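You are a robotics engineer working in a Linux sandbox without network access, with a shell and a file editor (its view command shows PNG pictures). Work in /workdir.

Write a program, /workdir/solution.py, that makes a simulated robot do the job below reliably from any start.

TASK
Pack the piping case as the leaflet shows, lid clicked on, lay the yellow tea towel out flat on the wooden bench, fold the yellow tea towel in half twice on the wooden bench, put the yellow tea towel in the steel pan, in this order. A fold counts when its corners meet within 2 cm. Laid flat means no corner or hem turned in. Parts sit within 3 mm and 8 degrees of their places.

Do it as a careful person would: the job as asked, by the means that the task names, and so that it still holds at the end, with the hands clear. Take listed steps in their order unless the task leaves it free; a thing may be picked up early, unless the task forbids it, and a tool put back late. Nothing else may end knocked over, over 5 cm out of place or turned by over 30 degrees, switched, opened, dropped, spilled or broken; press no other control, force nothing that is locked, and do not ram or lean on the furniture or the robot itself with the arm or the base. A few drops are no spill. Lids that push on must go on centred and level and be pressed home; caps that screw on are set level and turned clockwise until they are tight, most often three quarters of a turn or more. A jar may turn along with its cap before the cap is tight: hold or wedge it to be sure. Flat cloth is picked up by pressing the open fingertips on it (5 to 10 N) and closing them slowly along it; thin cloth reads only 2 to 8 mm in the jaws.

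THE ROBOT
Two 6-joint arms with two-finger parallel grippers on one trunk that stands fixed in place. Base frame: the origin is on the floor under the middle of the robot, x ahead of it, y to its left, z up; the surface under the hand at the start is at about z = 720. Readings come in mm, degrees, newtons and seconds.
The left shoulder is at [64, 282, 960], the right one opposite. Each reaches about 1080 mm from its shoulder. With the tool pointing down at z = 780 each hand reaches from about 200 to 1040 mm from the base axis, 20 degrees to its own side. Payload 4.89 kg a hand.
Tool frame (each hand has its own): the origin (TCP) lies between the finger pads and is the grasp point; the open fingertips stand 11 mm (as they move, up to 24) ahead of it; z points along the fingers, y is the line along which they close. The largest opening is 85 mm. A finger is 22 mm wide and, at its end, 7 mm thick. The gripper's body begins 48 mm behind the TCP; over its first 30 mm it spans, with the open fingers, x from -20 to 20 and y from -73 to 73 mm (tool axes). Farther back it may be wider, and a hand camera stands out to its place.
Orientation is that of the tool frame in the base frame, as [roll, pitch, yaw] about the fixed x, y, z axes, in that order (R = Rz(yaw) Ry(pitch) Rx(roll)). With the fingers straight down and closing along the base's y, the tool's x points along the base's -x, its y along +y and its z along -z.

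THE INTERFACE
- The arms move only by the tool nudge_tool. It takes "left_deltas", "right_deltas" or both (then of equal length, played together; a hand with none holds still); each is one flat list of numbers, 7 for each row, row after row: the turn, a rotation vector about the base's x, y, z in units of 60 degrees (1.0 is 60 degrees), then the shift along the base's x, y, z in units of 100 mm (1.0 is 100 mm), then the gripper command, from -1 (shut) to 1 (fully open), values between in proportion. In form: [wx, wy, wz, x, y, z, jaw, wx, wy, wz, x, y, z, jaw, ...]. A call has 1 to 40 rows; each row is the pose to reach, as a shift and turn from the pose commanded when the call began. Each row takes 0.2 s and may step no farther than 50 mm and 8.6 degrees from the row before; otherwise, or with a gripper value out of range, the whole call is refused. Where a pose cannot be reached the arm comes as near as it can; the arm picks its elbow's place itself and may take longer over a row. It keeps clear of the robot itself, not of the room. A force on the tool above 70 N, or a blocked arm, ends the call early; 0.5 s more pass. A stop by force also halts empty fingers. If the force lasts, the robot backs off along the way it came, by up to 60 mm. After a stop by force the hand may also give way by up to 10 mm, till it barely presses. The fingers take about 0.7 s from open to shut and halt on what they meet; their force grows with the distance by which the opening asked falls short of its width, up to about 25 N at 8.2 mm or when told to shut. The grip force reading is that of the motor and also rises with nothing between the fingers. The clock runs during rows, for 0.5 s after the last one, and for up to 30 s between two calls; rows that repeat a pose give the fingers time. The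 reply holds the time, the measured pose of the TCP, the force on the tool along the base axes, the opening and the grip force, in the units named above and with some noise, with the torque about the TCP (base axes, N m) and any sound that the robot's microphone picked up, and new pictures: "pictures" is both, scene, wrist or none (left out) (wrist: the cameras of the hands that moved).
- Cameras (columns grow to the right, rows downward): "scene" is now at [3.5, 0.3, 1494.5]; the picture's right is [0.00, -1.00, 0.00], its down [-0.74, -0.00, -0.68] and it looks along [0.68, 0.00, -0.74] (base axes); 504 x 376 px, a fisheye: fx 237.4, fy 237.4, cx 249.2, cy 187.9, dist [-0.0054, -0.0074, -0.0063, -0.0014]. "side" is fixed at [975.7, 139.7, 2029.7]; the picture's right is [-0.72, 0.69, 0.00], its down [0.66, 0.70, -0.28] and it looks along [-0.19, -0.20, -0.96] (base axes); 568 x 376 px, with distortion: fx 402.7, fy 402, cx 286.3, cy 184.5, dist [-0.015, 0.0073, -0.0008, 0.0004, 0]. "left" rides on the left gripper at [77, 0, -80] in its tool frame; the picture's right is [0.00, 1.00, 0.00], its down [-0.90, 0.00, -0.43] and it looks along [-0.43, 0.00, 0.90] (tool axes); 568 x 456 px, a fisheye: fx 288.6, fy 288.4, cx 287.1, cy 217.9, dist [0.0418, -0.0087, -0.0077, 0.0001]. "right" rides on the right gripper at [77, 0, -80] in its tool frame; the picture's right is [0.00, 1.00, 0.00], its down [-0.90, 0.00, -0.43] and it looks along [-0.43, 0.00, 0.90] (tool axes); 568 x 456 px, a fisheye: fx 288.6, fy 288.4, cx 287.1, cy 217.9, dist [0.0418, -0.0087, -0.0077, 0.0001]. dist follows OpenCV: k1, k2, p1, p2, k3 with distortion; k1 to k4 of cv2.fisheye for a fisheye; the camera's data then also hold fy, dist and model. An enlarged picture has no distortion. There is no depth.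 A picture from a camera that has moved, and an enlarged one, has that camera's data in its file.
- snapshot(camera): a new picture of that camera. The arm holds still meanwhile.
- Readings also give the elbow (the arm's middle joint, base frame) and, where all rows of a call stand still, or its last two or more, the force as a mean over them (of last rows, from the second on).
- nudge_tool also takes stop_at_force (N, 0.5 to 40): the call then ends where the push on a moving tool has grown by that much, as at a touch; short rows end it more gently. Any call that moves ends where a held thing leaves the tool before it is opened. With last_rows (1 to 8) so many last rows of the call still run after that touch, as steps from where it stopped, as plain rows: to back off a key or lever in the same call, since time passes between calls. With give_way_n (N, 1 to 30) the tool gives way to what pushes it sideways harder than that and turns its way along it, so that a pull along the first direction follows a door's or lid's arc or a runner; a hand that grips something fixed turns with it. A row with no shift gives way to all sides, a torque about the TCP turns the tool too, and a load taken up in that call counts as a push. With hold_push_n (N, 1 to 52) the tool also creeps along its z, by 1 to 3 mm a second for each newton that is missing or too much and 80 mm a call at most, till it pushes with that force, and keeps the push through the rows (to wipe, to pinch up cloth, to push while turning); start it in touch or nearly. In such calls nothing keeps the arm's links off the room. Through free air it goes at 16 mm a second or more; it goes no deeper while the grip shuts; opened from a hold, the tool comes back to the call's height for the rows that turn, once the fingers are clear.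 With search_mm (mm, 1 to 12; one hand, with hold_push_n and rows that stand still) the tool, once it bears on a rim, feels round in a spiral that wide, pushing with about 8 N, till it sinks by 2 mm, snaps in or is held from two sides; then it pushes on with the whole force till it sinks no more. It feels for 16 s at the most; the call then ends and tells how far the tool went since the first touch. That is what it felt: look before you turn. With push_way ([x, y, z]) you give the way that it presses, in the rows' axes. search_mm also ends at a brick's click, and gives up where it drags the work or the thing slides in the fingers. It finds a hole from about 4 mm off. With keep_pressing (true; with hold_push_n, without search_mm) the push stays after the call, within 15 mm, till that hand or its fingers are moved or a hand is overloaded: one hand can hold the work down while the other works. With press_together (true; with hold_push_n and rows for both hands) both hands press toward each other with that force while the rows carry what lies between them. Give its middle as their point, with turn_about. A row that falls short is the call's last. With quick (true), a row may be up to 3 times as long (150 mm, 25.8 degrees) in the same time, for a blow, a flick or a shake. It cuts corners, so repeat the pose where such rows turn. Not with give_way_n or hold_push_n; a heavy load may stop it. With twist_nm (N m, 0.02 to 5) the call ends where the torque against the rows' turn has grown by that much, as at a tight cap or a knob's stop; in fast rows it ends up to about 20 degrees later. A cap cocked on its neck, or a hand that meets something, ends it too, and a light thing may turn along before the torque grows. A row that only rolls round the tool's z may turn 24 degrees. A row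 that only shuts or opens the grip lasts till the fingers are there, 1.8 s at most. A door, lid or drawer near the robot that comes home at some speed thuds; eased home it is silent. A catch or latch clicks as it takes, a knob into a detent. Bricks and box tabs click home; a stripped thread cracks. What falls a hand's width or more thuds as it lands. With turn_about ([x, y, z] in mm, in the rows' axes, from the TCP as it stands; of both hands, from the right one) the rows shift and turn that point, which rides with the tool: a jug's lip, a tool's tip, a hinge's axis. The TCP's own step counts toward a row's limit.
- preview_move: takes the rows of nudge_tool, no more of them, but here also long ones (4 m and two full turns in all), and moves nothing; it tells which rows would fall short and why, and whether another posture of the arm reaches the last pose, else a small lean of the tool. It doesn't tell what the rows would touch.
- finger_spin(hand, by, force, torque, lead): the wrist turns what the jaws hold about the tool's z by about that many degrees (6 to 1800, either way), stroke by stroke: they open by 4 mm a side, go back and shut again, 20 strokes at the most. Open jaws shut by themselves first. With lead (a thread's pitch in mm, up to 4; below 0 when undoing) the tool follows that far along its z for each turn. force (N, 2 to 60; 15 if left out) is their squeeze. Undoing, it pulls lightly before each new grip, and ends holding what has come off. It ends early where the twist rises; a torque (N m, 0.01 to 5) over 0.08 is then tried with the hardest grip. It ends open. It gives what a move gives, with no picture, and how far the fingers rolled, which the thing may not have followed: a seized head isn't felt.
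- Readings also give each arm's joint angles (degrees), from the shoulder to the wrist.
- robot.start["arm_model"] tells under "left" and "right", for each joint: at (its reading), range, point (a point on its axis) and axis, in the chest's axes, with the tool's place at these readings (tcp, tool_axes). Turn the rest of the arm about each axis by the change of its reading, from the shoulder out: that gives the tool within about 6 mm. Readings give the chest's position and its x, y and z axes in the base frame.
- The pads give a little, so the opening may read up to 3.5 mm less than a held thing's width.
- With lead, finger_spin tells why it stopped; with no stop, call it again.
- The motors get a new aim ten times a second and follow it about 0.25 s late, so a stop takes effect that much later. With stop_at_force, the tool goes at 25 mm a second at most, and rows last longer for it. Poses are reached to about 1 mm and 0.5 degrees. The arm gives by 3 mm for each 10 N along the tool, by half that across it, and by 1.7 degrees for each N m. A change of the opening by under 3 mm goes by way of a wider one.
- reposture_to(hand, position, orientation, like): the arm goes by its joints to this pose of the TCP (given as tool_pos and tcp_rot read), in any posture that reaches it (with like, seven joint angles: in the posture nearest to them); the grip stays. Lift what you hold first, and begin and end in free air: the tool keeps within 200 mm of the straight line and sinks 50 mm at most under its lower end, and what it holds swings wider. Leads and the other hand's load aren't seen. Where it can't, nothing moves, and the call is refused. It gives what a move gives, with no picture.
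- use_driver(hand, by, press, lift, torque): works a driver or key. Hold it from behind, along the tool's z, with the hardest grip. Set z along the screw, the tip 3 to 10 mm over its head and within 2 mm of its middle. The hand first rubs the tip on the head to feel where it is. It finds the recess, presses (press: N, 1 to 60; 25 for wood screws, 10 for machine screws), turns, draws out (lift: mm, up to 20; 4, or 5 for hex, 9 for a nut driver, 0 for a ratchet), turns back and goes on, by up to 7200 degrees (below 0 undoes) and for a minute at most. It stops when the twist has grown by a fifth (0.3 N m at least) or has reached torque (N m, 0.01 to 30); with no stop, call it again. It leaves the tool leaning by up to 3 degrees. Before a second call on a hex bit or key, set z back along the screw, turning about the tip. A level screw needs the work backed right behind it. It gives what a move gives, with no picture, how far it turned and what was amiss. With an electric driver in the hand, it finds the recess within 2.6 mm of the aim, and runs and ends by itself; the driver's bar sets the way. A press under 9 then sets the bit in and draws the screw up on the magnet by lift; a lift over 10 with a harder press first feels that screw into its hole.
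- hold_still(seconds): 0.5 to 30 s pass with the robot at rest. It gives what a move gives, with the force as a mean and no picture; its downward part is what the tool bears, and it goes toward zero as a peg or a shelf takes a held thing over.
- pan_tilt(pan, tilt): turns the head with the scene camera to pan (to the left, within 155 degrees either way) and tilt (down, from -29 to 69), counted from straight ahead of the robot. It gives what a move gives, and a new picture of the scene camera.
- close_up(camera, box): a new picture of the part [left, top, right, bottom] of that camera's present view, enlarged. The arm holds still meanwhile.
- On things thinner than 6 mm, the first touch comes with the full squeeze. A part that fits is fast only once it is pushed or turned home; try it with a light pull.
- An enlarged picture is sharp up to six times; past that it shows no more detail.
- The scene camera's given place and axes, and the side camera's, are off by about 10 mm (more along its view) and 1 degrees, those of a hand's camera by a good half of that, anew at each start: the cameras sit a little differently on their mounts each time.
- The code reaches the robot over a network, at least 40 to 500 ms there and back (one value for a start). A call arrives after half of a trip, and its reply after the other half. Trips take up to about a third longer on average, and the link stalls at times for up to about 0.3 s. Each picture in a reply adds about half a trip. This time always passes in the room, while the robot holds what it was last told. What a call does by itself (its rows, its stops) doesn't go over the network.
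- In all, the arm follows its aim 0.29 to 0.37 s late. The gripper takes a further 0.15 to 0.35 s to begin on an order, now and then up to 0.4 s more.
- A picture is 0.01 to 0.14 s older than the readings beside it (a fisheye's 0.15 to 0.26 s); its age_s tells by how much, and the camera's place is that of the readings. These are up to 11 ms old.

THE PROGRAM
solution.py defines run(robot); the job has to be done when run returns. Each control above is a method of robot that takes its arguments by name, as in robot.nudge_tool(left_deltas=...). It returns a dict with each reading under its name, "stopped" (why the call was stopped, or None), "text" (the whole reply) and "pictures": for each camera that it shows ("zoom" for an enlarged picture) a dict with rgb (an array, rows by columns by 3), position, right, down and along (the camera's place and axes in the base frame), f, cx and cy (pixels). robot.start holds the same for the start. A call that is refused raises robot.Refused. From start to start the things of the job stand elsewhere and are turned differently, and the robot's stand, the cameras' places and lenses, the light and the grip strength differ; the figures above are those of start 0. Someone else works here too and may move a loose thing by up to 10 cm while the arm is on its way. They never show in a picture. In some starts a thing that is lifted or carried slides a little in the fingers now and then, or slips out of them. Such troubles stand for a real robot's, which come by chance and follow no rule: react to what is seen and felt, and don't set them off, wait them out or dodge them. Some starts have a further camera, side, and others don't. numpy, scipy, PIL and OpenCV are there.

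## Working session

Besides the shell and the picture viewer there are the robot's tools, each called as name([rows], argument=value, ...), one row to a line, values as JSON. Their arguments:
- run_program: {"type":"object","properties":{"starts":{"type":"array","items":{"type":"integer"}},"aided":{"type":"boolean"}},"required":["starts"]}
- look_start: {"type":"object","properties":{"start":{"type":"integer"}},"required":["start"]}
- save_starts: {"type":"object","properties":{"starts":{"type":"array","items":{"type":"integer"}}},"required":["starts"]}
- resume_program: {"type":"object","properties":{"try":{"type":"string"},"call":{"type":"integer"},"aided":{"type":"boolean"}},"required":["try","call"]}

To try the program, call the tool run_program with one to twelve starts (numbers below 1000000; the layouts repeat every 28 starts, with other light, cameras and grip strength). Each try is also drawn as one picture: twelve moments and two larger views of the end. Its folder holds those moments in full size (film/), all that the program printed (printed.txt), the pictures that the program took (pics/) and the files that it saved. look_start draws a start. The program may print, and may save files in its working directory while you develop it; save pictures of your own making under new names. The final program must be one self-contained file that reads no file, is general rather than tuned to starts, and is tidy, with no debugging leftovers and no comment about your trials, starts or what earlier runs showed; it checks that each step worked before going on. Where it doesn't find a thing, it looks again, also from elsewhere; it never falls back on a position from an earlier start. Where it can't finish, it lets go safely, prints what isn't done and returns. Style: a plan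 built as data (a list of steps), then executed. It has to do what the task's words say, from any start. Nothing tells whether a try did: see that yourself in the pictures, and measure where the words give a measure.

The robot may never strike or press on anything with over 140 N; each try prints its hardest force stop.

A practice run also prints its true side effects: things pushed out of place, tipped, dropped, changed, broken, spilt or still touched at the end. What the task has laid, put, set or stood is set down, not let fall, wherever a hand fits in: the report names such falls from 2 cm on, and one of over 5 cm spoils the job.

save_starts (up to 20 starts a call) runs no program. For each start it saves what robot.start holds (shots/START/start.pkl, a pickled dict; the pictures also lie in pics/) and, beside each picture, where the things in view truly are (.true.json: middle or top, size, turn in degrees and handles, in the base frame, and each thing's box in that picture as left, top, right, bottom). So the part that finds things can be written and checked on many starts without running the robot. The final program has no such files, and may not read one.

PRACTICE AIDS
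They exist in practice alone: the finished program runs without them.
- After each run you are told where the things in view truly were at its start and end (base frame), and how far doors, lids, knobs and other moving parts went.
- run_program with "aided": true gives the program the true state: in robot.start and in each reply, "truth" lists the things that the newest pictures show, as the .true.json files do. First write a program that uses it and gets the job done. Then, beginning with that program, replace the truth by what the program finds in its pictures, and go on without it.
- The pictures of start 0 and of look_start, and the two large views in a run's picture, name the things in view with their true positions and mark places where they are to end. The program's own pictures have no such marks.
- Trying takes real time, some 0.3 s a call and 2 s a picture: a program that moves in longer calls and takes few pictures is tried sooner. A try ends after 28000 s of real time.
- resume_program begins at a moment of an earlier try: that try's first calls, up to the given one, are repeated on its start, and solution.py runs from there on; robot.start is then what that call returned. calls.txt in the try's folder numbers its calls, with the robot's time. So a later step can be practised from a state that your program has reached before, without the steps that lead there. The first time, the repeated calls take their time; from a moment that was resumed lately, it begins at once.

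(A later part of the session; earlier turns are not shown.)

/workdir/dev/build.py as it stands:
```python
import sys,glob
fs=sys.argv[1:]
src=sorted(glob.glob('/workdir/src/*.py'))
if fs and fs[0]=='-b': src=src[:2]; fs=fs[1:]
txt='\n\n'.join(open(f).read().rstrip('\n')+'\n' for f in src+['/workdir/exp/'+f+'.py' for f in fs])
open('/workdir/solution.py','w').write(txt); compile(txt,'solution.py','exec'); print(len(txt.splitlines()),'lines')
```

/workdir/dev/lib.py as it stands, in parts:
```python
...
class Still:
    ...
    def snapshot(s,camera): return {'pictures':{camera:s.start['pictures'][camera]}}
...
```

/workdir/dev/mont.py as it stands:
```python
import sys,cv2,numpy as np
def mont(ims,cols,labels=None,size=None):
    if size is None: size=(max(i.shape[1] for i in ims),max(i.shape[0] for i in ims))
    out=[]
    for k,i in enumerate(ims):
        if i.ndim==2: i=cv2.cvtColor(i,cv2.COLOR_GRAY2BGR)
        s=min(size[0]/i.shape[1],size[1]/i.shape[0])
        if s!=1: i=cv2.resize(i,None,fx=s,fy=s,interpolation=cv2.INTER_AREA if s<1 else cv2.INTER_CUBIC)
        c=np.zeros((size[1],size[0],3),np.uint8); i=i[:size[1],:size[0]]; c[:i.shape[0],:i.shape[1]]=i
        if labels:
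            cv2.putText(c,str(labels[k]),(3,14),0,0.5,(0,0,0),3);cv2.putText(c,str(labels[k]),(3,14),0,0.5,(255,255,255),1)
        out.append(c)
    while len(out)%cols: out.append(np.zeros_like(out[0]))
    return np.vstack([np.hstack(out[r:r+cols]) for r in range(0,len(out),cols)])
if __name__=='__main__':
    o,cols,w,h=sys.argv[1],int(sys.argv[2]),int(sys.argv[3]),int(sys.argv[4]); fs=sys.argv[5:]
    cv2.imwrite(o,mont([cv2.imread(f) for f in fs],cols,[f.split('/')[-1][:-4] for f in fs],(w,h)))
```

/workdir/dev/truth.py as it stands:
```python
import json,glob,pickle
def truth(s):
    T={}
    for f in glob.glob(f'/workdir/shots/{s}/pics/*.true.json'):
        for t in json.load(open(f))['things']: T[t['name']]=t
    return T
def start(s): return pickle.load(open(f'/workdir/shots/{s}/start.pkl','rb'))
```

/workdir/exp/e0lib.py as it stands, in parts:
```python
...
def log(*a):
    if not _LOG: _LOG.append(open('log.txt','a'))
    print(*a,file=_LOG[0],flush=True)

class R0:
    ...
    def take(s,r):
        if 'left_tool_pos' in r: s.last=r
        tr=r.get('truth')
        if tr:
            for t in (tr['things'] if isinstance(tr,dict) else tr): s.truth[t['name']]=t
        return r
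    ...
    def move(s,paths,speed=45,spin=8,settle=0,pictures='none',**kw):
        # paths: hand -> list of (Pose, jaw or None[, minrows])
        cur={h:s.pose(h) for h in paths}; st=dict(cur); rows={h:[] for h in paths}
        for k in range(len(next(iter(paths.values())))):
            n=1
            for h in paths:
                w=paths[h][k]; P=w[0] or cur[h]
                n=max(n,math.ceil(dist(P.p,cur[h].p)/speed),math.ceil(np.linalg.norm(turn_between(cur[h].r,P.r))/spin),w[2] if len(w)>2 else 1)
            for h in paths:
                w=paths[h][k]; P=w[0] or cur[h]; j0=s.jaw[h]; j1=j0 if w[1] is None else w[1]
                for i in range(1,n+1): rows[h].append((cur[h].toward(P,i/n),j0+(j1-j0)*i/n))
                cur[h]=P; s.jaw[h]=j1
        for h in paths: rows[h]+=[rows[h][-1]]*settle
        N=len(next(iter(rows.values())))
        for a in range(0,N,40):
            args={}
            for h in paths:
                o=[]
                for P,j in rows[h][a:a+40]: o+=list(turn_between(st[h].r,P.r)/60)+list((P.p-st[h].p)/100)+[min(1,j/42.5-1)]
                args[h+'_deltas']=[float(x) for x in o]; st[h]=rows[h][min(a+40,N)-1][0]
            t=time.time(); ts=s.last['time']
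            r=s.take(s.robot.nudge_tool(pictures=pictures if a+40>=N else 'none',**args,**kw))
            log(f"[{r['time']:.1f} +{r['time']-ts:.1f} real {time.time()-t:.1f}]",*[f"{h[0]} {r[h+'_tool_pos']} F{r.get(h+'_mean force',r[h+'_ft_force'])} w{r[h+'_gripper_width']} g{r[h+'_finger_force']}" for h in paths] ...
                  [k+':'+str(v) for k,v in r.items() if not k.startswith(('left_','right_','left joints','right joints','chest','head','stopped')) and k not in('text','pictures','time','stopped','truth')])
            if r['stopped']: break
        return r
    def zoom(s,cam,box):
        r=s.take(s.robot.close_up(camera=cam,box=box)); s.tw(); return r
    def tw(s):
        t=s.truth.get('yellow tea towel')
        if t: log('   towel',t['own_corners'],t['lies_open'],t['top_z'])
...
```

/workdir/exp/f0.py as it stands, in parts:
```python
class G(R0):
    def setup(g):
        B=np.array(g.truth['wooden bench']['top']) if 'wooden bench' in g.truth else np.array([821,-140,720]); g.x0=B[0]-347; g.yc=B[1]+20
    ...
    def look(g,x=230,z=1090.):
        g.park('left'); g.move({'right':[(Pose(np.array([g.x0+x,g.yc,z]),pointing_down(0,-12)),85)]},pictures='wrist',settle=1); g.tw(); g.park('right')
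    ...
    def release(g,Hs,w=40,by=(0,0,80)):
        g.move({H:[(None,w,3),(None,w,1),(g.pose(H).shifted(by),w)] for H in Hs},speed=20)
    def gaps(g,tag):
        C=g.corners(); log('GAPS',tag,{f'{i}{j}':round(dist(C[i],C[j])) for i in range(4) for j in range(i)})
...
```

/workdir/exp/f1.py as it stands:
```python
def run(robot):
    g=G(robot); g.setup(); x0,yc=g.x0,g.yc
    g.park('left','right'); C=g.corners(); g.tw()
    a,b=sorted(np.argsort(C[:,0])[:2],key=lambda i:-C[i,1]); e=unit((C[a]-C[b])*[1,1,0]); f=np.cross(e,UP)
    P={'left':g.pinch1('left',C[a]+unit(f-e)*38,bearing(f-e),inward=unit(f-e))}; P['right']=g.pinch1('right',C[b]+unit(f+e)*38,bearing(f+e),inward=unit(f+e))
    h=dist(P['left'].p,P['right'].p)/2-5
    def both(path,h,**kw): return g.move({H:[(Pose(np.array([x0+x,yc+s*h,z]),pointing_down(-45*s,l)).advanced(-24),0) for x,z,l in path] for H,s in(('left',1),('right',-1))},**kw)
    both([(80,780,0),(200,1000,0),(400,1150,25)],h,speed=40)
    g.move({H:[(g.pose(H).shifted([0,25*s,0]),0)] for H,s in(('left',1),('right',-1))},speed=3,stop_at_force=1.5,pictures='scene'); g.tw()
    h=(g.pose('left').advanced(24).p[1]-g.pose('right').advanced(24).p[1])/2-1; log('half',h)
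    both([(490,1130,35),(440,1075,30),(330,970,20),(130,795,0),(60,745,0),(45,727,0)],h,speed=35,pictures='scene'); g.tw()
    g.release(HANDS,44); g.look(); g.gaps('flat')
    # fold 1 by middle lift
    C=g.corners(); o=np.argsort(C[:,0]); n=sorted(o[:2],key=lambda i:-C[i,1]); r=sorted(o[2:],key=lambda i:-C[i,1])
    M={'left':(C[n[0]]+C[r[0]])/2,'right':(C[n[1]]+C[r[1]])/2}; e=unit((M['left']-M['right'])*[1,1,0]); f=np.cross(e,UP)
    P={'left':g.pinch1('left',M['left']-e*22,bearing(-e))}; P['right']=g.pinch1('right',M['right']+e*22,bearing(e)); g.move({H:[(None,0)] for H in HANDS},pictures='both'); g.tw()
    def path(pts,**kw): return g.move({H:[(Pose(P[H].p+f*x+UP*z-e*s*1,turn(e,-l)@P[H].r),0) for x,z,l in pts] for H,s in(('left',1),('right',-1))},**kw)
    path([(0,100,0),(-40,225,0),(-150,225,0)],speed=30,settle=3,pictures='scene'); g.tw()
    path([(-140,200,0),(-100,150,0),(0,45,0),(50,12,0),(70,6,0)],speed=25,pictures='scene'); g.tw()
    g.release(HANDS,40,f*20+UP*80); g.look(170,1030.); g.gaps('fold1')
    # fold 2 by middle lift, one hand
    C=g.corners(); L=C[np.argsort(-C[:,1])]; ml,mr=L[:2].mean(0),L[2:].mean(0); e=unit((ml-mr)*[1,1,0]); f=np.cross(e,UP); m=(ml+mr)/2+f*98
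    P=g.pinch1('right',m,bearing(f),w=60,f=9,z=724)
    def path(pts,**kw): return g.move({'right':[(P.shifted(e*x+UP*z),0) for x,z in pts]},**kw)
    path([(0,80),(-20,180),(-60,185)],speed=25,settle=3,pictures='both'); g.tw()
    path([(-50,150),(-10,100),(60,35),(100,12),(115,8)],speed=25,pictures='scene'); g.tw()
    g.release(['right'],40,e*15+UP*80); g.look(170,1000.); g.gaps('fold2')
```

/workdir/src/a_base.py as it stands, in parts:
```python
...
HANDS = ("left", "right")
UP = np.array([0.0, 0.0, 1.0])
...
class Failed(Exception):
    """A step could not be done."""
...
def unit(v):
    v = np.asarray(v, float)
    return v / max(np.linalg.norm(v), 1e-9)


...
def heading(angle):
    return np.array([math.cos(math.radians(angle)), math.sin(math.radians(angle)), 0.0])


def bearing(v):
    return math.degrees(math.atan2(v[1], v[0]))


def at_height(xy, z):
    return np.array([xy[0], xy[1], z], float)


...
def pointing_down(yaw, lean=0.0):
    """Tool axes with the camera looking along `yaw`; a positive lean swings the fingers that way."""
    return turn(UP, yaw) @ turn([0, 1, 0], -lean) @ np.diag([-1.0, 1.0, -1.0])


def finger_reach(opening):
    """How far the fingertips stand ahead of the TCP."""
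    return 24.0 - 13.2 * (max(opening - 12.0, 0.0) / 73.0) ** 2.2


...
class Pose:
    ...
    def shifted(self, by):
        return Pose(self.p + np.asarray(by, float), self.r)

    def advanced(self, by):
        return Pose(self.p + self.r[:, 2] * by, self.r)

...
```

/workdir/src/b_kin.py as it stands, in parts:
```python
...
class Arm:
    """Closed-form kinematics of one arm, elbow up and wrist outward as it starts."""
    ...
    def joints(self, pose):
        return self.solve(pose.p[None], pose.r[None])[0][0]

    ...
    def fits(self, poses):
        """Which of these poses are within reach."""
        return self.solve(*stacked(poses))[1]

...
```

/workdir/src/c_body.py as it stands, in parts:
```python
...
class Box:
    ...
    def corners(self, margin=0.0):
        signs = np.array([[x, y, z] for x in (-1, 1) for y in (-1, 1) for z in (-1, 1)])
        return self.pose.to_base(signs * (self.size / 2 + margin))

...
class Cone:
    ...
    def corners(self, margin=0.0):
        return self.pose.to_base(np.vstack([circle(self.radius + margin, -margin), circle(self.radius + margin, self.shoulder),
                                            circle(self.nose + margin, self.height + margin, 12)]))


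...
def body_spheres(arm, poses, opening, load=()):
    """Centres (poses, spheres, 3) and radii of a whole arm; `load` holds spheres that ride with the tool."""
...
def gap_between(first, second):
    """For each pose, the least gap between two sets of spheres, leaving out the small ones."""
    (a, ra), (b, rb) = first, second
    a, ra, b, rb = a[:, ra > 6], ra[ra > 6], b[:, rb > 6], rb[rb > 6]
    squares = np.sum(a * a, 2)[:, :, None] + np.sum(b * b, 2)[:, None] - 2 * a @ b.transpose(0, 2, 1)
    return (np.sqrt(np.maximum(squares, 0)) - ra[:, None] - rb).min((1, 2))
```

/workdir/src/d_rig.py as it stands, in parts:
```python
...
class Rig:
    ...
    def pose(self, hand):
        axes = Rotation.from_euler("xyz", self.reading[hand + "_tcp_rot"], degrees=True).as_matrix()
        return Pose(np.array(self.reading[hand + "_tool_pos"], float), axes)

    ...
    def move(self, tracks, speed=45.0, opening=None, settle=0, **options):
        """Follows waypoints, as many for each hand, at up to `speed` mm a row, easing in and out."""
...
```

View /workdir/view/a.png

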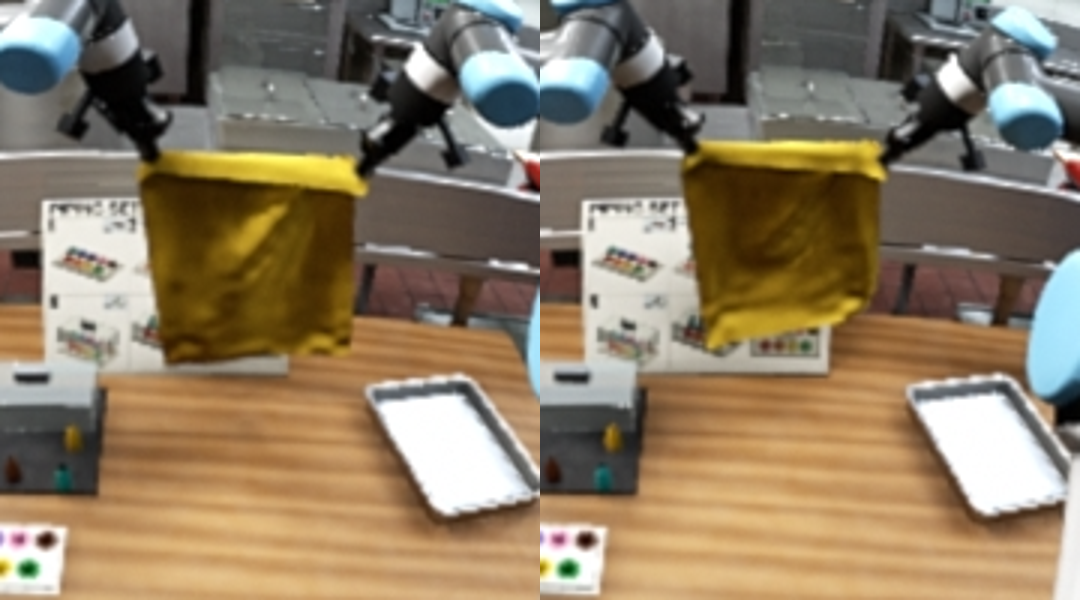

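```bash
cd /workdir && grep -n "out of reach" runs/014_start13/log.txt | cut -c150-700; cat dev/lib.py
```

```text
 of reach, approached as far as the arm can:row 3 (row 3: joint 3 at its end (1 is at the shoulder); short by 11.0 mm and 1.0 degrees)']
 of reach, approached as far as the arm can:row 5 (row 5: joint 3 at its end (1 is at the shoulder); short by 15.0 mm and 0.0 degrees)']
 of reach, approached as far as the arm can:row 20 (row 20: joint 3 at its end (1 is at the shoulder); short by 4.0 mm and 0.0 degrees)', 'right hand out of reach, approached as far as the arm can:row 20 (row 20: joint 3 at its end (1 is at the shoulder); short by 22.0 mm and 0.0 degrees)']
t of reach, approached as far as the arm can:row 6 (row 6: joint 3 at its end (1 is at the shoulder); short by 16.0 mm and 0.0 degrees)', 'right hand out of reach, approached as far as the arm can:row 6 (row 6: joint 3 at its end (1 is at the shoulder); short by 18.0 mm and 0.0 degrees)']
import sys,glob,json,pickle,os
sys.path.insert(0,'/workdir/dev')
from truth import truth,start
from mont import mont
for f in sorted(glob.glob('/workdir/src/*.py')): exec(compile(open(f).read(),f,'exec'))
def bgr(i): return np.ascontiguousarray(i[...,::-1])
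def show(ims,cols,labels=None,size=None,out='/workdir/view/a.png'): cv2.imwrite(out,mont([bgr(i) if i.ndim==3 else i for i in ims],cols,labels,size))
def loadpic(png):
    d=json.load(open(png[:-3]+'json')); d['rgb']=bgr(cv2.imread(png)); return d
class Still:
    """fake robot that only returns the start pictures"""
    def __init__(s,n): s.start=start(n)
    def snapshot(s,camera): return {'pictures':{camera:s.start['pictures'][camera]}}
def shots(run):
    out=[json.loads(l) for l in open(f'/workdir/runs/{run}/shots.jsonl')]
    pngs=[p for p in sorted(glob.glob(f'/workdir/runs/{run}/pics/*.png'),key=lambda p:int(os.path.basename(p).split('_')[0])) if not os.path.basename(p).startswith('000')]
    pngs=pngs[len(pngs)-len(out):] if len(pngs)>len(out) else pngs
    for d,p in zip(out,pngs):
        assert p.endswith(d['cam']+'.png'),(p,d['cam']); d['png']=p
    return [d for d in out if 'png' in d]
class Fake:
    def __init__(s,n): s.start=start(n%28)
def mkrig(run): return Rig(Fake(int(run.split('start')[1])))
def mkview(rig,d):
    rig.reading=d['reading']; p=dict(d['pic']); p['rgb']=bgr(cv2.imread(d['png'])); return rig.view_of(d['camera'],p)
```

```bash
cd /workdir && python - <<'EOF'
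s=open('/workdir/exp/f1.py').read()
s=s.replace("both([(80,780,0),(200,1000,0),(400,1150,25)],h,speed=40)","both([(80,780,0),(200,1000,10),(400,1130,45)],h,speed=35)")
s=s.replace("both([(490,1130,35),(440,1075,30),(330,970,20),(130,795,0),(60,745,0),(45,727,0)],h,speed=35,pictures='scene'); g.tw()",
"both([(455,1120,55)],h,speed=20,settle=6); g.tw(); both([(440,1075,50),(330,970,30),(130,795,0),(60,745,0),(45,727,0)],h,speed=35,pictures='scene'); g.tw()")
open('/workdir/exp/f1.py','w').write(s)
s=open('/workdir/exp/e0lib.py').read()
s=s.replace("            if r['stopped']: break\n","            if r['stopped']: break\n            if 'out of reach' in r['text']: raise Failed('reach')\n")
open('/workdir/exp/e0lib.py','w').write(s)
EOF
python dev/build.py -b e0lib f0 f1 && python - <<'EOF'
exec(open('/workdir/dev/lib.py').read())
st=start(13); x0=473; yc=-120
for H,s in(('left',1),('right',-1)):
    a=Arm(H,st)
    print(a.fits([Pose(np.array([x0+x,yc+s*140,z]),pointing_down(-45*s,l)).advanced(-24) for x,z,l in [(80,780,0),(200,1000,10),(400,1130,45),(455,1120,55),(440,1075,50),(330,970,30),(130,795,0),(45,727,0)]]))
EOF
```

```text
346 lines
[ True  True  True  True  True  True  True  True]
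[ True  True  True  True  True  True  True  True]
```

resume_program(try="008_start13", call=32, aided=true)

```text
start 13: the program ran to its end; ended at 255 s after 37 calls; force stops 0; side effects: none; picture: runs/015_start13/film.png
truly, at the start (base frame, mm): piping case middle [552.0, 223.0, 736.0], turned -90.0 degrees; red piping tip middle [757.0, 361.0, 741.0], turned 2.0 degrees; orange piping tip middle [826.0, 347.0, 741.0], turned -91.0 degrees; yellow piping tip middle [762.0, 127.0, 749.0], turned -27.0 degrees; green piping tip middle [697.0, -25.0, 741.0], turned 30.0 degrees; teal piping tip middle [679.0, 133.0, 749.0], turned 14.0 degrees; blue piping tip middle [736.0, 350.0, 730.0], turned 66.0 degrees; purple piping tip middle [693.0, 369.0, 741.0], turned 104.0 degrees; pink piping tip middle [827.0, 39.0, 741.0], turned 30.0 degrees; brown piping tip middle [694.0, 210.0, 749.0], turned -112.0 degrees; case lid middle [848.0, 195.0, 769.0], turned -90.0 degrees; yellow tea towel middle [781.0, -98.0, 744.0], its own corners [[773.0, -57.0, 722.0], [696.0, -143.0, 722.0], [718.0, -148.0, 773.0], [906.0, -3.0, 721.0]], 25% lying open; wooden bench top [820.0, -140.0, 720.0], turned 90.0 degrees; towel pan top [787.0, -484.0, 724.0], turned -76.0 degrees; black pastry board middle [788.0, 195.0, 724.0], turned -90.0 degrees
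truly, at the end (base frame, mm): piping case middle [552.0, 223.0, 736.0], turned -90.0 degrees; red piping tip middle [757.0, 361.0, 741.0], turned 2.0 degrees; orange piping tip middle [826.0, 347.0, 741.0], turned -91.0 degrees; yellow piping tip middle [762.0, 127.0, 749.0], turned -27.0 degrees; green piping tip middle [531.0, 420.0, 741.0], turned 34.0 degrees; teal piping tip middle [679.0, 133.0, 749.0], turned 14.0 degrees; blue piping tip middle [736.0, 350.0, 730.0], turned 66.0 degrees; purple piping tip middle [693.0, 369.0, 741.0], turned 104.0 degrees; pink piping tip middle [579.0, 420.0, 741.0], turned 32.0 degrees; brown piping tip middle [694.0, 210.0, 749.0], turned -112.0 degrees; case lid middle [848.0, 198.0, 769.0], turned -90.0 degrees; yellow tea towel middle [676.0, -124.0, 725.0], its own corners [[611.0, 38.0, 721.0], [609.0, 34.0, 723.0], [568.0, -254.0, 721.0], [572.0, -266.0, 721.0]], 45% lying open; wooden bench top [820.0, -140.0, 720.0], turned 90.0 degrees; towel pan top [787.0, -484.0, 724.0], turned -76.0 degrees; steel pan middle [787.0, -484.0, 740.0], turned -76.0 degrees; black pastry board middle [788.0, 195.0, 724.0], turned -90.0 degrees
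```

```bash
cd /workdir; cat runs/015_start13/log.txt | cut -c1-190 | tail -n +8; ls runs/015_start13/pics | tail -22 | grep png
```

```text
[148.1 +9.7 real 21.0] r [585.3, -272.2, 745.5] F[-1.15, 1.86, 7.26] w2.2 g8.5  []
[152.7 +4.6 real 17.5] l [860.6, 19.8, 1148.4] F[-0.5, 0.5, -0.2] w1.6 g19.5 r [860.2, -258.3, 1144.4] F[-0.1, -0.5, -0.4] w2.2 g7.9  []
[154.6 +1.9 real 6.0] l [861.0, 28.3, 1146.8] F[-0.2, -1.6, 0.3] w1.6 g18.8 r [860.5, -266.9, 1144.7] F[0.1, 0.7, -0.6] w2.2 g8.4 stopped in row 5 (left hand): the force on the tool changed 
   towel [[902.0, -6.0, 761.0], [863.0, 28.0, 1097.0], [866.0, -258.0, 1097.0], [893.0, -309.0, 808.0]] 0.08 1149.0
half 134.606164915954
[157.5 +2.9 real 7.3] l [912.8, 28.6, 1133.4] F[0.32, -0.9, 0.07] w1.6 g19.2 r [914.5, -266.4, 1133.3] F[0.36, 0.96, 0.0] w2.2 g8.2  []
   towel [[964.0, -11.0, 753.0], [920.0, 23.0, 1085.0], [927.0, -253.0, 1088.0], [984.0, -310.0, 806.0]] 0.11 1141.0
[162.2 +4.7 real 10.7] l [520.0, 13.1, 749.7] F[0.6, -0.6, 0.9] w1.0 g17.8 r [517.8, -258.2, 751.6] F[0.6, -0.3, -0.2] w2.2 g8.5  []
   towel [[906.0, 17.0, 721.0], [491.0, 31.0, 721.0], [490.0, -267.0, 721.0], [883.0, -297.0, 721.0]] 0.94 738.0
[165.7 +3.5 real 4.6] l [519.7, 13.9, 831.4] F[0.1, 0.4, -0.7] w44.6 g0.0 r [519.6, -258.1, 830.0] F[0.6, -0.2, -0.3] w44.1 g0.0  []
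[167.9 +2.2 real 1.1] l [534.1, 259.7, 999.0] F[-0.7, 0.3, 0.3] w44.6 g0.1  []
[170.6 +2.7 real 2.5] r [701.6, -120.2, 1093.0] F[-0.3, 0.4, 0.8] w85.1 g0.1  []
   towel [[906.0, 16.0, 721.0], [495.0, 43.0, 721.0], [482.0, -264.0, 721.0], [883.0, -297.0, 722.0]] 0.97 734.0
[173.7 +3.1 real 1.5] r [534.7, -501.3, 999.4] F[-0.4, 0.3, 0.1] w85.1 g0.2  []
GAPS flat {'10': 412, '20': 508, '21': 307, '30': 314, '31': 516, '32': 402}
[178.0 +4.3 real 2.4] l [696.6, 9.1, 755.5] F[-0.1, -0.4, 0.3] w50.0 g0.1  []
[180.2 +2.2 real 2.1] l [700.4, 6.4, 742.7] F[-0.4, 0.4, 1.5] w50.2 g0.8 stopped in row 6 (left hand): the force on the tool changed by as much []
[184.7 +4.5 real 7.2] l [700.1, 7.1, 745.6] F[-0.79, -0.32, 7.42] w2.4 g23.2  []
[188.2 +3.5 real 6.5] r [683.6, -259.9, 756.3] F[-0.3, 0.3, -0.6] w50.2 g0.2  []
[190.2 +2.0 real 3.6] r [683.5, -257.2, 742.9] F[-0.2, -0.8, 0.5] w50.2 g0.0 stopped in row 6 (right hand): the force on the tool changed by as muc []
[199.7 +9.5 real 20.2] r [683.5, -257.7, 745.7] F[-0.59, 0.34, 7.18] w6.9 g3.6  []
[200.8 +1.1 real 5.4] l [700.1, 7.1, 746.0] F[-0.18, -0.27, 0.72] w2.4 g24.2 r [683.5, -257.7, 745.7] F[-0.71, 0.06, 7.04] w6.9 g2.9  []
   towel [[889.0, 18.0, 721.0], [518.0, 49.0, 721.0], [492.0, -265.0, 721.0], [867.0, -295.0, 721.0]] 0.91 747.0
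[205.4 +4.6 real 10.9] l [551.2, 15.6, 968.5] F[-0.66, 0.11, -0.38] w2.4 g23.4 r [537.0, -248.3, 965.2] F[-0.42, -0.1, -0.32] w2.2 g24.4  []
   towel [[571.0, 38.0, 754.0], [559.0, 42.0, 757.0], [529.0, -269.0, 750.0], [536.0, -271.0, 749.0]] 0.08 961.0
[209.2 +3.8 real 10.1] l [767.4, 2.9, 754.1] F[-0.7, -0.7, 1.1] w2.4 g23.5 r [751.0, -259.8, 755.2] F[-0.2, -0.3, 0.9] w2.2 g25.2  []
   towel [[584.0, 40.0, 721.0], [580.0, 41.0, 723.0], [559.0, -273.0, 722.0], [563.0, -275.0, 721.0]] 0.49 748.0
[213.5 +4.3 real 7.1] l [788.7, 0.7, 832.4] F[-0.5, 0.6, 0.2] w40.2 g0.0 r [771.0, -261.1, 834.2] F[0.9, 0.1, -0.8] w40.1 g0.0  []
[216.9 +3.4 real 2.1] l [532.5, 260.6, 1004.5] F[-0.2, -0.1, 0.6] w40.2 g0.1  []
[220.2 +3.3 real 3.0] r [641.7, -121.2, 1029.7] F[0.7, -0.1, 0.4] w85.1 g0.0  []
   towel [[584.0, 40.0, 721.0], [580.0, 41.0, 723.0], [559.0, -273.0, 721.0], [563.0, -275.0, 721.0]] 0.51 737.0
[223.1 +2.9 real 1.8] r [533.8, -497.7, 1001.2] F[1.1, 0.1, -0.1] w85.1 g0.0  []
GAPS fold1 {'10': 5, '20': 314, '21': 315, '30': 316, '31': 316, '32': 4}
[227.1 +4.0 real 2.9] r [670.5, -126.4, 757.1] F[-0.2, -0.2, -0.3] w60.3 g0.0  []
[229.3 +2.2 real 2.3] r [669.0, -123.2, 740.9] F[-0.4, 0.0, 1.6] w60.8 g0.7 stopped in row 6 (right hand): the force on the tool changed by as muc []
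[239.4 +10.1 real 22.6] r [670.0, -122.3, 746.2] F[-0.01, 0.3, 9.47] w8.0 g4.1  []
[241.0 +1.6 real 5.7] r [668.7, -122.5, 790.5] F[0.2, 0.0, 0.7] w0.0 g11.7 stopped in row 4 (right hand): the held thing left the tool; the comma []
   towel [[611.0, 38.0, 721.0], [609.0, 34.0, 723.0], [568.0, -254.0, 721.0], [572.0, -266.0, 721.0]] 0.45 766.0
[245.2 +4.2 real 3.9] r [679.4, -7.0, 753.6] F[-0.7, -0.3, -0.1] w0.0 g12.0  []
   towel [[611.0, 38.0, 721.0], [609.0, 34.0, 723.0], [568.0, -254.0, 721.0], [572.0, -266.0, 721.0]] 0.45 766.0
[248.9 +3.7 real 3.8] r [678.5, 6.6, 831.7] F[0.8, -0.1, 0.7] w39.9 g0.0  []
[250.0 +1.1 real 0.6] l [532.7, 260.5, 1000.0] F[0.9, 0.2, 0.8] w40.2 g0.0  []
[252.1 +2.1 real 2.1] r [644.3, -118.3, 1003.4] F[0.2, 0.1, -0.6] w85.2 g0.0  []
   towel [[611.0, 38.0, 721.0], [609.0, 34.0, 723.0], [568.0, -254.0, 721.0], [572.0, -266.0, 721.0]] 0.45 766.0
[255.1 +3.0 real 1.8] r [533.2, -499.7, 1001.0] F[-0.6, -0.6, 0.2] w85.2 g0.0  []
GAPS fold2 {'10': 5, '20': 295, '21': 291, '30': 306, '31': 302, '32': 13}
065_right.png
076_left.png
076_right.png
076_scene.png
077_scene.png
078_scene.png
081_right.png
088_right.png
088_scene.png
089_scene.png
092_right.png
```

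```bash
cd /workdir && P=runs/015_start13/pics; python dev/mont.py view/a.png 3 568 456 $P/065_right.png $P/076_left.png $P/076_right.png $P/081_right.png $P/088_right.png $P/092_right.png; sed -n 44,66p runs/015_start13/calls.txt | tr '\n' ';'
```

```text
44 165.7 s nudge_tool;45 167.9 s nudge_tool;46 170.6 s nudge_tool;47 173.7 s nudge_tool;48 178.0 s nudge_tool;49 180.2 s nudge_tool;50 184.7 s nudge_tool;51 188.2 s nudge_tool;52 190.2 s nudge_tool;53 199.7 s nudge_tool;54 200.8 s nudge_tool;55 205.4 s nudge_tool;56 209.2 s nudge_tool;57 213.5 s nudge_tool;58 216.9 s nudge_tool;59 220.2 s nudge_tool;60 223.1 s nudge_tool;61 227.1 s nudge_tool;62 229.3 s nudge_tool;63 239.4 s nudge_tool;64 241.0 s nudge_tool;65 245.2 s nudge_tool;66 248.9 s nudge_tool;
```

View /workdir/view/a.png

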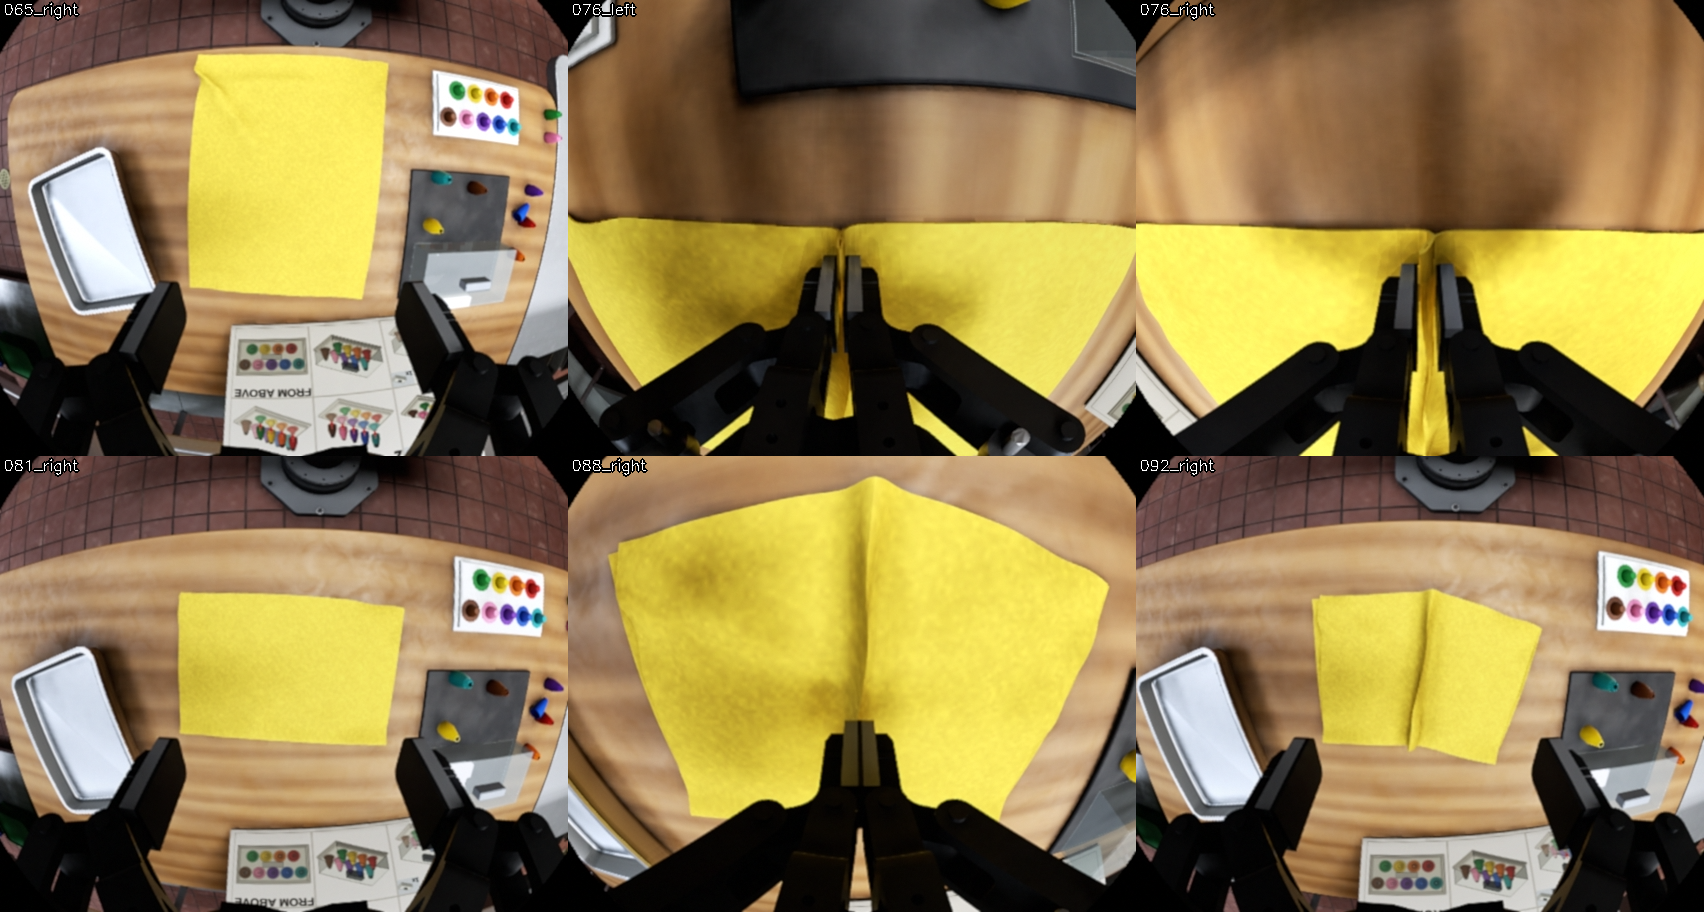

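```bash
cd /workdir && cat > exp/f2.py <<'EOF'
def run(robot):
    g=G(robot); g.setup(); H='right'; g.jaw[H]=0.
    P0=g.pose(H)
    def st(tag,path,**kw):
        log('  --',tag); return g.move({H:path},**kw)
    st('still',[(None,0,2)])
    st('unload',[(g.pose(H).shifted([0,0,2.5]),0),(None,0,2)])
    st('ask 6',[(None,6,1)]); st('shut',[(None,0,1)])
    if g.last[H+'_finger_force']<14:
        st('ask 11',[(None,11,1)]); r=st('shut',[(None,0,1)])
    if g.last[H+'_finger_force']<14:
        st('ask 14',[(None,14,1)],hold_push_n=4,push_way=[0,0,-1]); r=st('shut',[(None,0,1)],hold_push_n=4,push_way=[0,0,-1])
    for k in range(4):
        r=st('lift',[(g.pose(H).shifted([0,0,4]),0),(None,0,1)],speed=2)
    P=Pose(P0.p,P0.r); e=np.array([0,1.,0])
    def path(pts,**kw): return g.move({H:[(P.shifted(e*x+UP*z),0) for x,z in pts]},**kw)
    r=path([(0,80),(-20,180),(-60,185)],speed=15,settle=3,pictures='both'); g.tw()
    if r['stopped']: return
    path([(-50,150),(-10,100),(60,35),(100,12),(115,8)],speed=20,pictures='scene'); g.tw()
    g.release(['right'],40,e*15+UP*80); g.look(170,1000.); g.gaps('fold2')
EOF
python dev/build.py -b e0lib f0 f2
```

```text
339 lines
```

resume_program(try="015_start13", call=63, aided=true)

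```text
start 13: the program ran to its end; ended at 271 s after 14 calls; force stops 0; side effects: none; picture: runs/016_start13/film.png
truly, at the start (base frame, mm): piping case middle [552.0, 223.0, 736.0], turned -90.0 degrees; red piping tip middle [757.0, 361.0, 741.0], turned 2.0 degrees; orange piping tip middle [826.0, 347.0, 741.0], turned -91.0 degrees; yellow piping tip middle [762.0, 127.0, 749.0], turned -27.0 degrees; green piping tip middle [697.0, -25.0, 741.0], turned 30.0 degrees; teal piping tip middle [679.0, 133.0, 749.0], turned 14.0 degrees; blue piping tip middle [736.0, 350.0, 730.0], turned 66.0 degrees; purple piping tip middle [693.0, 369.0, 741.0], turned 104.0 degrees; pink piping tip middle [827.0, 39.0, 741.0], turned 30.0 degrees; brown piping tip middle [694.0, 210.0, 749.0], turned -112.0 degrees; case lid middle [848.0, 195.0, 769.0], turned -90.0 degrees; yellow tea towel middle [781.0, -98.0, 744.0], its own corners [[773.0, -57.0, 722.0], [696.0, -143.0, 722.0], [718.0, -148.0, 773.0], [906.0, -3.0, 721.0]], 25% lying open; wooden bench top [820.0, -140.0, 720.0], turned 90.0 degrees; towel pan top [787.0, -484.0, 724.0], turned -76.0 degrees; black pastry board middle [788.0, 195.0, 724.0], turned -90.0 degrees
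truly, at the end (base frame, mm): piping case middle [552.0, 223.0, 736.0], turned -90.0 degrees; red piping tip middle [757.0, 361.0, 741.0], turned 2.0 degrees; orange piping tip middle [826.0, 347.0, 741.0], turned -91.0 degrees; yellow piping tip middle [762.0, 127.0, 749.0], turned -27.0 degrees; green piping tip middle [531.0, 420.0, 741.0], turned 34.0 degrees; teal piping tip middle [679.0, 133.0, 749.0], turned 14.0 degrees; blue piping tip middle [736.0, 350.0, 730.0], turned 66.0 degrees; purple piping tip middle [693.0, 369.0, 741.0], turned 104.0 degrees; pink piping tip middle [579.0, 420.0, 741.0], turned 32.0 degrees; brown piping tip middle [694.0, 210.0, 749.0], turned -112.0 degrees; case lid middle [848.0, 198.0, 769.0], turned -90.0 degrees; yellow tea towel middle [684.0, -67.0, 736.0], its own corners [[615.0, -103.0, 729.0], [639.0, -110.0, 724.0], [578.0, -153.0, 721.0], [634.0, -172.0, 724.0]], 25% lying open; wooden bench top [820.0, -140.0, 720.0], turned 90.0 degrees; towel pan top [787.0, -484.0, 724.0], turned -76.0 degrees; steel pan middle [787.0, -484.0, 740.0], turned -76.0 degrees; black pastry board middle [788.0, 195.0, 724.0], turned -90.0 degrees
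```

```bash
cd /workdir; cat runs/016_start13/log.txt | cut -c1-190; ls runs/016_start13/pics | tail -10 | grep png
```

```text
  -- still
[240.7 +1.3 real 5.2] r [670.2, -122.2, 746.2] F[0.47, 0.69, 9.06] w7.8 g3.0  []
  -- unload
[242.2 +1.5 real 6.0] r [669.8, -122.1, 746.3] F[0.77, 0.15, 4.82] w7.0 g2.9  []
  -- ask 6
[244.3 +2.1 real 8.4] r [669.6, -122.0, 746.8] F[-0.05, 0.17, 0.7] w6.0 g0.4  []
  -- shut
[245.6 +1.3 real 4.9] r [669.6, -122.0, 746.4] F[-0.16, 0.21, 1.4] w2.9 g24.9  []
  -- lift
[247.1 +1.5 real 5.3] r [669.5, -122.1, 747.5] F[-0.1, 0.4, -0.4] w2.9 g24.9  []
  -- lift
[248.6 +1.5 real 5.6] r [668.5, -123.4, 752.1] F[0.5, -0.1, 0.2] w2.9 g24.6  []
  -- lift
[250.1 +1.5 real 5.5] r [668.4, -123.4, 756.3] F[-0.2, 0.8, 0.3] w2.9 g24.5  []
  -- lift
[251.5 +1.4 real 5.1] r [669.2, -123.3, 760.5] F[-0.1, -0.2, -0.3] w2.9 g24.8  []
[256.0 +4.5 real 20.2] r [670.0, -182.5, 929.4] F[-0.36, -0.4, -0.42] w2.9 g24.8  []
   towel [[621.0, -156.0, 742.0], [636.0, -158.0, 753.0], [594.0, -188.0, 757.0], [641.0, -209.0, 730.0]] 0.1 936.0
[260.3 +4.3 real 16.8] r [669.8, -7.6, 756.6] F[-0.5, -1.0, 2.1] w2.9 g25.1  []
   towel [[615.0, -99.0, 724.0], [642.0, -104.0, 723.0], [578.0, -141.0, 721.0], [629.0, -164.0, 721.0]] 0.23 769.0
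[264.1 +3.8 real 9.5] r [670.0, 8.1, 834.5] F[-0.4, 0.6, -0.6] w40.6 g0.1  []
[265.2 +1.1 real 0.9] l [532.6, 260.4, 1000.2] F[0.1, 0.0, -0.3] w40.3 g0.1  []
[267.3 +2.1 real 2.9] r [643.7, -121.0, 999.2] F[0.1, 0.4, 0.1] w84.9 g0.2  []
   towel [[615.0, -103.0, 729.0], [639.0, -110.0, 724.0], [578.0, -153.0, 721.0], [634.0, -172.0, 724.0]] 0.25 760.0
[271.0 +3.7 real 3.0] r [535.2, -501.3, 1002.6] F[-0.2, 0.3, 1.0] w84.9 g0.0  []
GAPS fold2 {'10': 25, '20': 63, '21': 75, '30': 72, '31': 62, '32': 59}
100_right.png
100_scene.png
101_scene.png
104_right.png
```

```bash
cd /workdir && P=runs/016_start13/pics; python - <<'EOF'
from PIL import Image
P='runs/016_start13/pics/'
Image.open(P+'100_scene.png').crop((210,60,380,200)).resize((568,456),Image.BICUBIC).save('view/b.png')
EOF
python dev/mont.py view/a.png 3 568 456 $P/100_right.png view/b.png $P/104_right.png
```

```text
(no output)
```

View /workdir/view/a.png

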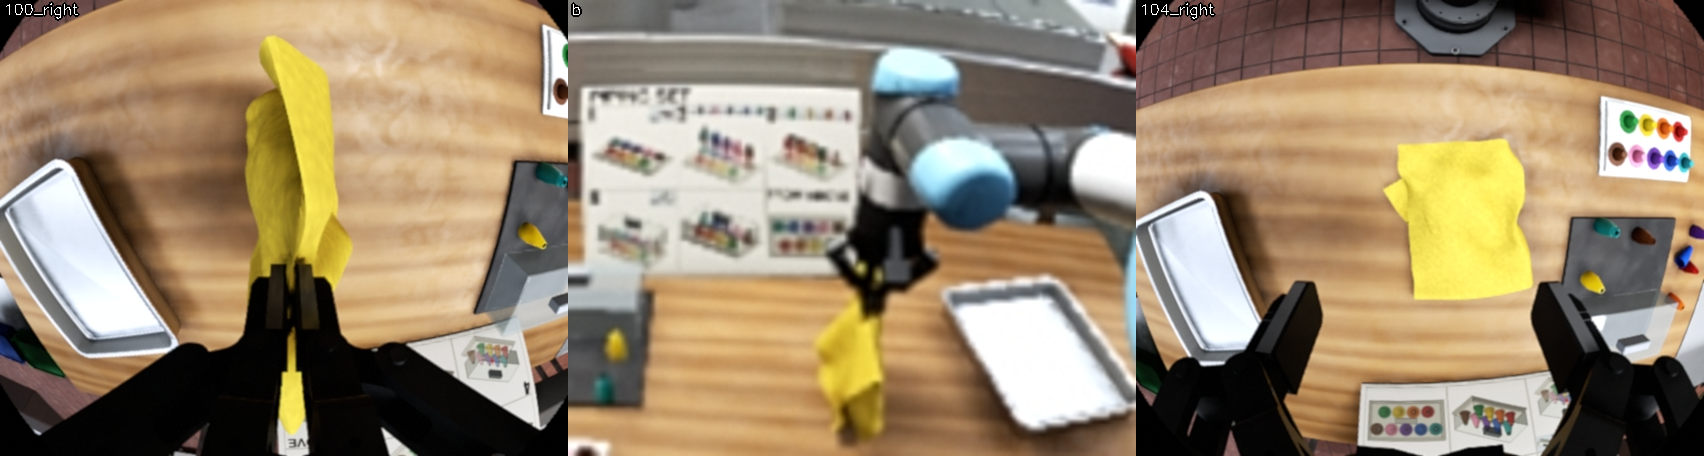

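```bash
cd /workdir
python - <<'EOF'
s=open('/workdir/exp/f0.py').read()
s+='''
    def nip(g,H,P,w=50,f=7,n=7,up=70):
        """P: pose with the open fingertips at the cloth"""
        g.move({H:[(P.shifted([0,0,up]),w),(P.shifted([0,0,14]),w,2)]})
        g.move({H:[(P.shifted([0,0,-8]),w)]},speed=4,stop_at_force=4)
        r=g.move({H:[(None,w,2),(None,8,n)]},hold_push_n=f,push_way=[0,0,-1])
        r=g.move({H:[(None,0,1)]},hold_push_n=f,push_way=[0,0,-1])
        if r[H+'_finger_force']<15:
            g.move({H:[(g.pose(H).shifted([0,0,2.5]),0),(None,5,1)]}); r=g.move({H:[(None,0,1)]})
        return g.pose(H)
def tip(p,yaw,lean,w): return Pose(np.array(p,float),pointing_down(yaw,lean)).advanced(-finger_reach(w)).shifted([0,0,11*abs(math.sin(math.radians(lean)))])
'''
open('/workdir/exp/f0.py','w').write(s)
EOF
cat > exp/f3.py <<'EOF'
def run(robot):
    g=G(robot); g.setup(); g.take(robot.snapshot(camera='scene'))
    C=g.corners(); L=C[np.argsort(-C[:,1])]; ml,mr=L[:2].mean(0),L[2:].mean(0); e=unit((ml-mr)*[1,1,0]); f=np.cross(e,UP); m=at_height((ml+mr)/2,722)
    y=bearing(f)
    g.move({'right':[(tip(m+f*180+UP*200,y-90,0,50),50),(tip(m+f*180+UP*150,y-179,0,50),50)]})
    P={'right':g.nip('right',tip(m+f*178,y-179.9,0,50),50)}
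    g.move({'right':[(g.pose('right').shifted([0,0,3]),0)]},pictures='both'); g.tw()
    g.move({'left':[(tip(m+f*0+e*150+UP*150,y,25,44),44),(tip(m+f*10+UP*80,y,25,44),44)]},pictures='wrist')
    P['left']=g.nip('left',tip(m+f*22,y,25,44),44)
    g.move({H:[(None,0)] for H in HANDS},pictures='both'); g.tw()
    def path(pts,**kw): return g.move({H:[(P[H].shifted(-e*x+UP*z),0) for x,z in pts] for H in HANDS},**kw)
    r=path([(0,60),(-20,165),(-100,170)],speed=20,settle=3,pictures='both'); g.tw()
    path([(-90,140),(-55,100),(15,35),(55,10),(70,6)],speed=20,pictures='scene'); g.tw()
    g.release(HANDS,36,-e*15+UP*80)
    g.move({'left':[(g.pose('left').shifted(e*200+UP*100),40)]}); g.move({'right':[(tip(m+f*100-e*100+UP*250,y-90,0,50),50)]})
    g.look(170,1000.); g.gaps('fold2')
EOF
python dev/build.py -b e0lib f0 f3 && python - <<'EOF'
exec(open('/workdir/dev/lib.py').read())
def tip(p,yaw,lean,w): return Pose(np.array(p,float),pointing_down(yaw,lean)).advanced(-finger_reach(w))
st=start(13); m=np.array([571,-117,722.]); f=heading(-4)
A={H:Arm(H,st) for H in HANDS}
for yy in (-179.9,179.9):
  R=tip(m+f*178,yy,0,10); L=tip(m+f*22,-4,25,44)
  print(A['right'].joints(R).round(), gap_between(body_spheres(A['left'],[L],44),body_spheres(A['right'],[R],10)))
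print(A['right'].low,A['right'].high)
print(truth(13).keys() if isinstance(truth(13),dict) else '')
t=truth(13); print({k:v for k,v in t.items() if 'pan' in k})
EOF
```

```text
346 lines
[  13.   50.   78.  128.   90. -168.] [60.11984795]
[  13.   50.   78.  128.   90. -167.] [60.11984795]
[-167.  -92.   14.  -62.   18. -172.] [167. 109. 152. 269. 158. 172.]
dict_keys(['piping case', 'red piping tip', 'orange piping tip', 'yellow piping tip', 'green piping tip', 'teal piping tip', 'blue piping tip', 'purple piping tip', 'pink piping tip', 'brown piping tip', 'case lid', 'yellow tea towel', 'wooden bench', 'towel pan', 'black pastry board'])
{'towel pan': {'name': 'towel pan', 'top': [787.0, -484.0, 724.0], 'size': [209.0, 269.0], 'yaw': -76.0}}
```

```bash
cd /workdir && python - <<'EOF'
exec(open('/workdir/dev/lib.py').read())
def tip(p,yaw,lean,w): return Pose(np.array(p,float),pointing_down(yaw,lean)).advanced(-finger_reach(w))
st=start(13); m=np.array([571,-117,722.]); f=heading(-4)
A={H:Arm(H,st) for H in HANDS}
for l1 in (0,10,20,30):
  print(l1,[gap_between(body_spheres(A['left'],[tip(m+f*22,-4,l1,44)],44),body_spheres(A['right'],[tip(m+f*178,-4,l2,10)],10))[0].round() for l2 in (0,-10,-20)])
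s=open('/workdir/exp/f3.py').read()
s=s.replace("    g.move({'right':[(tip(m+f*180+UP*200,y-90,0,50),50),(tip(m+f*180+UP*150,y-179,0,50),50)]})\n","").replace("tip(m+f*178,y-179.9,0,50)","tip(m+f*178,y,-10,50)").replace("y,25,44","y,20,44").replace("y-90,0,50","y,0,50")
open('/workdir/exp/f3.py','w').write(s)
EOF
python dev/build.py -b e0lib f0 f3
```

```text
0 [np.float64(-55.0), np.float64(-6.0), np.float64(43.0)]
10 [np.float64(-8.0), np.float64(40.0), np.float64(76.0)]
20 [np.float64(38.0), np.float64(73.0), np.float64(96.0)]
30 [np.float64(72.0), np.float64(93.0), np.float64(117.0)]
345 lines
```

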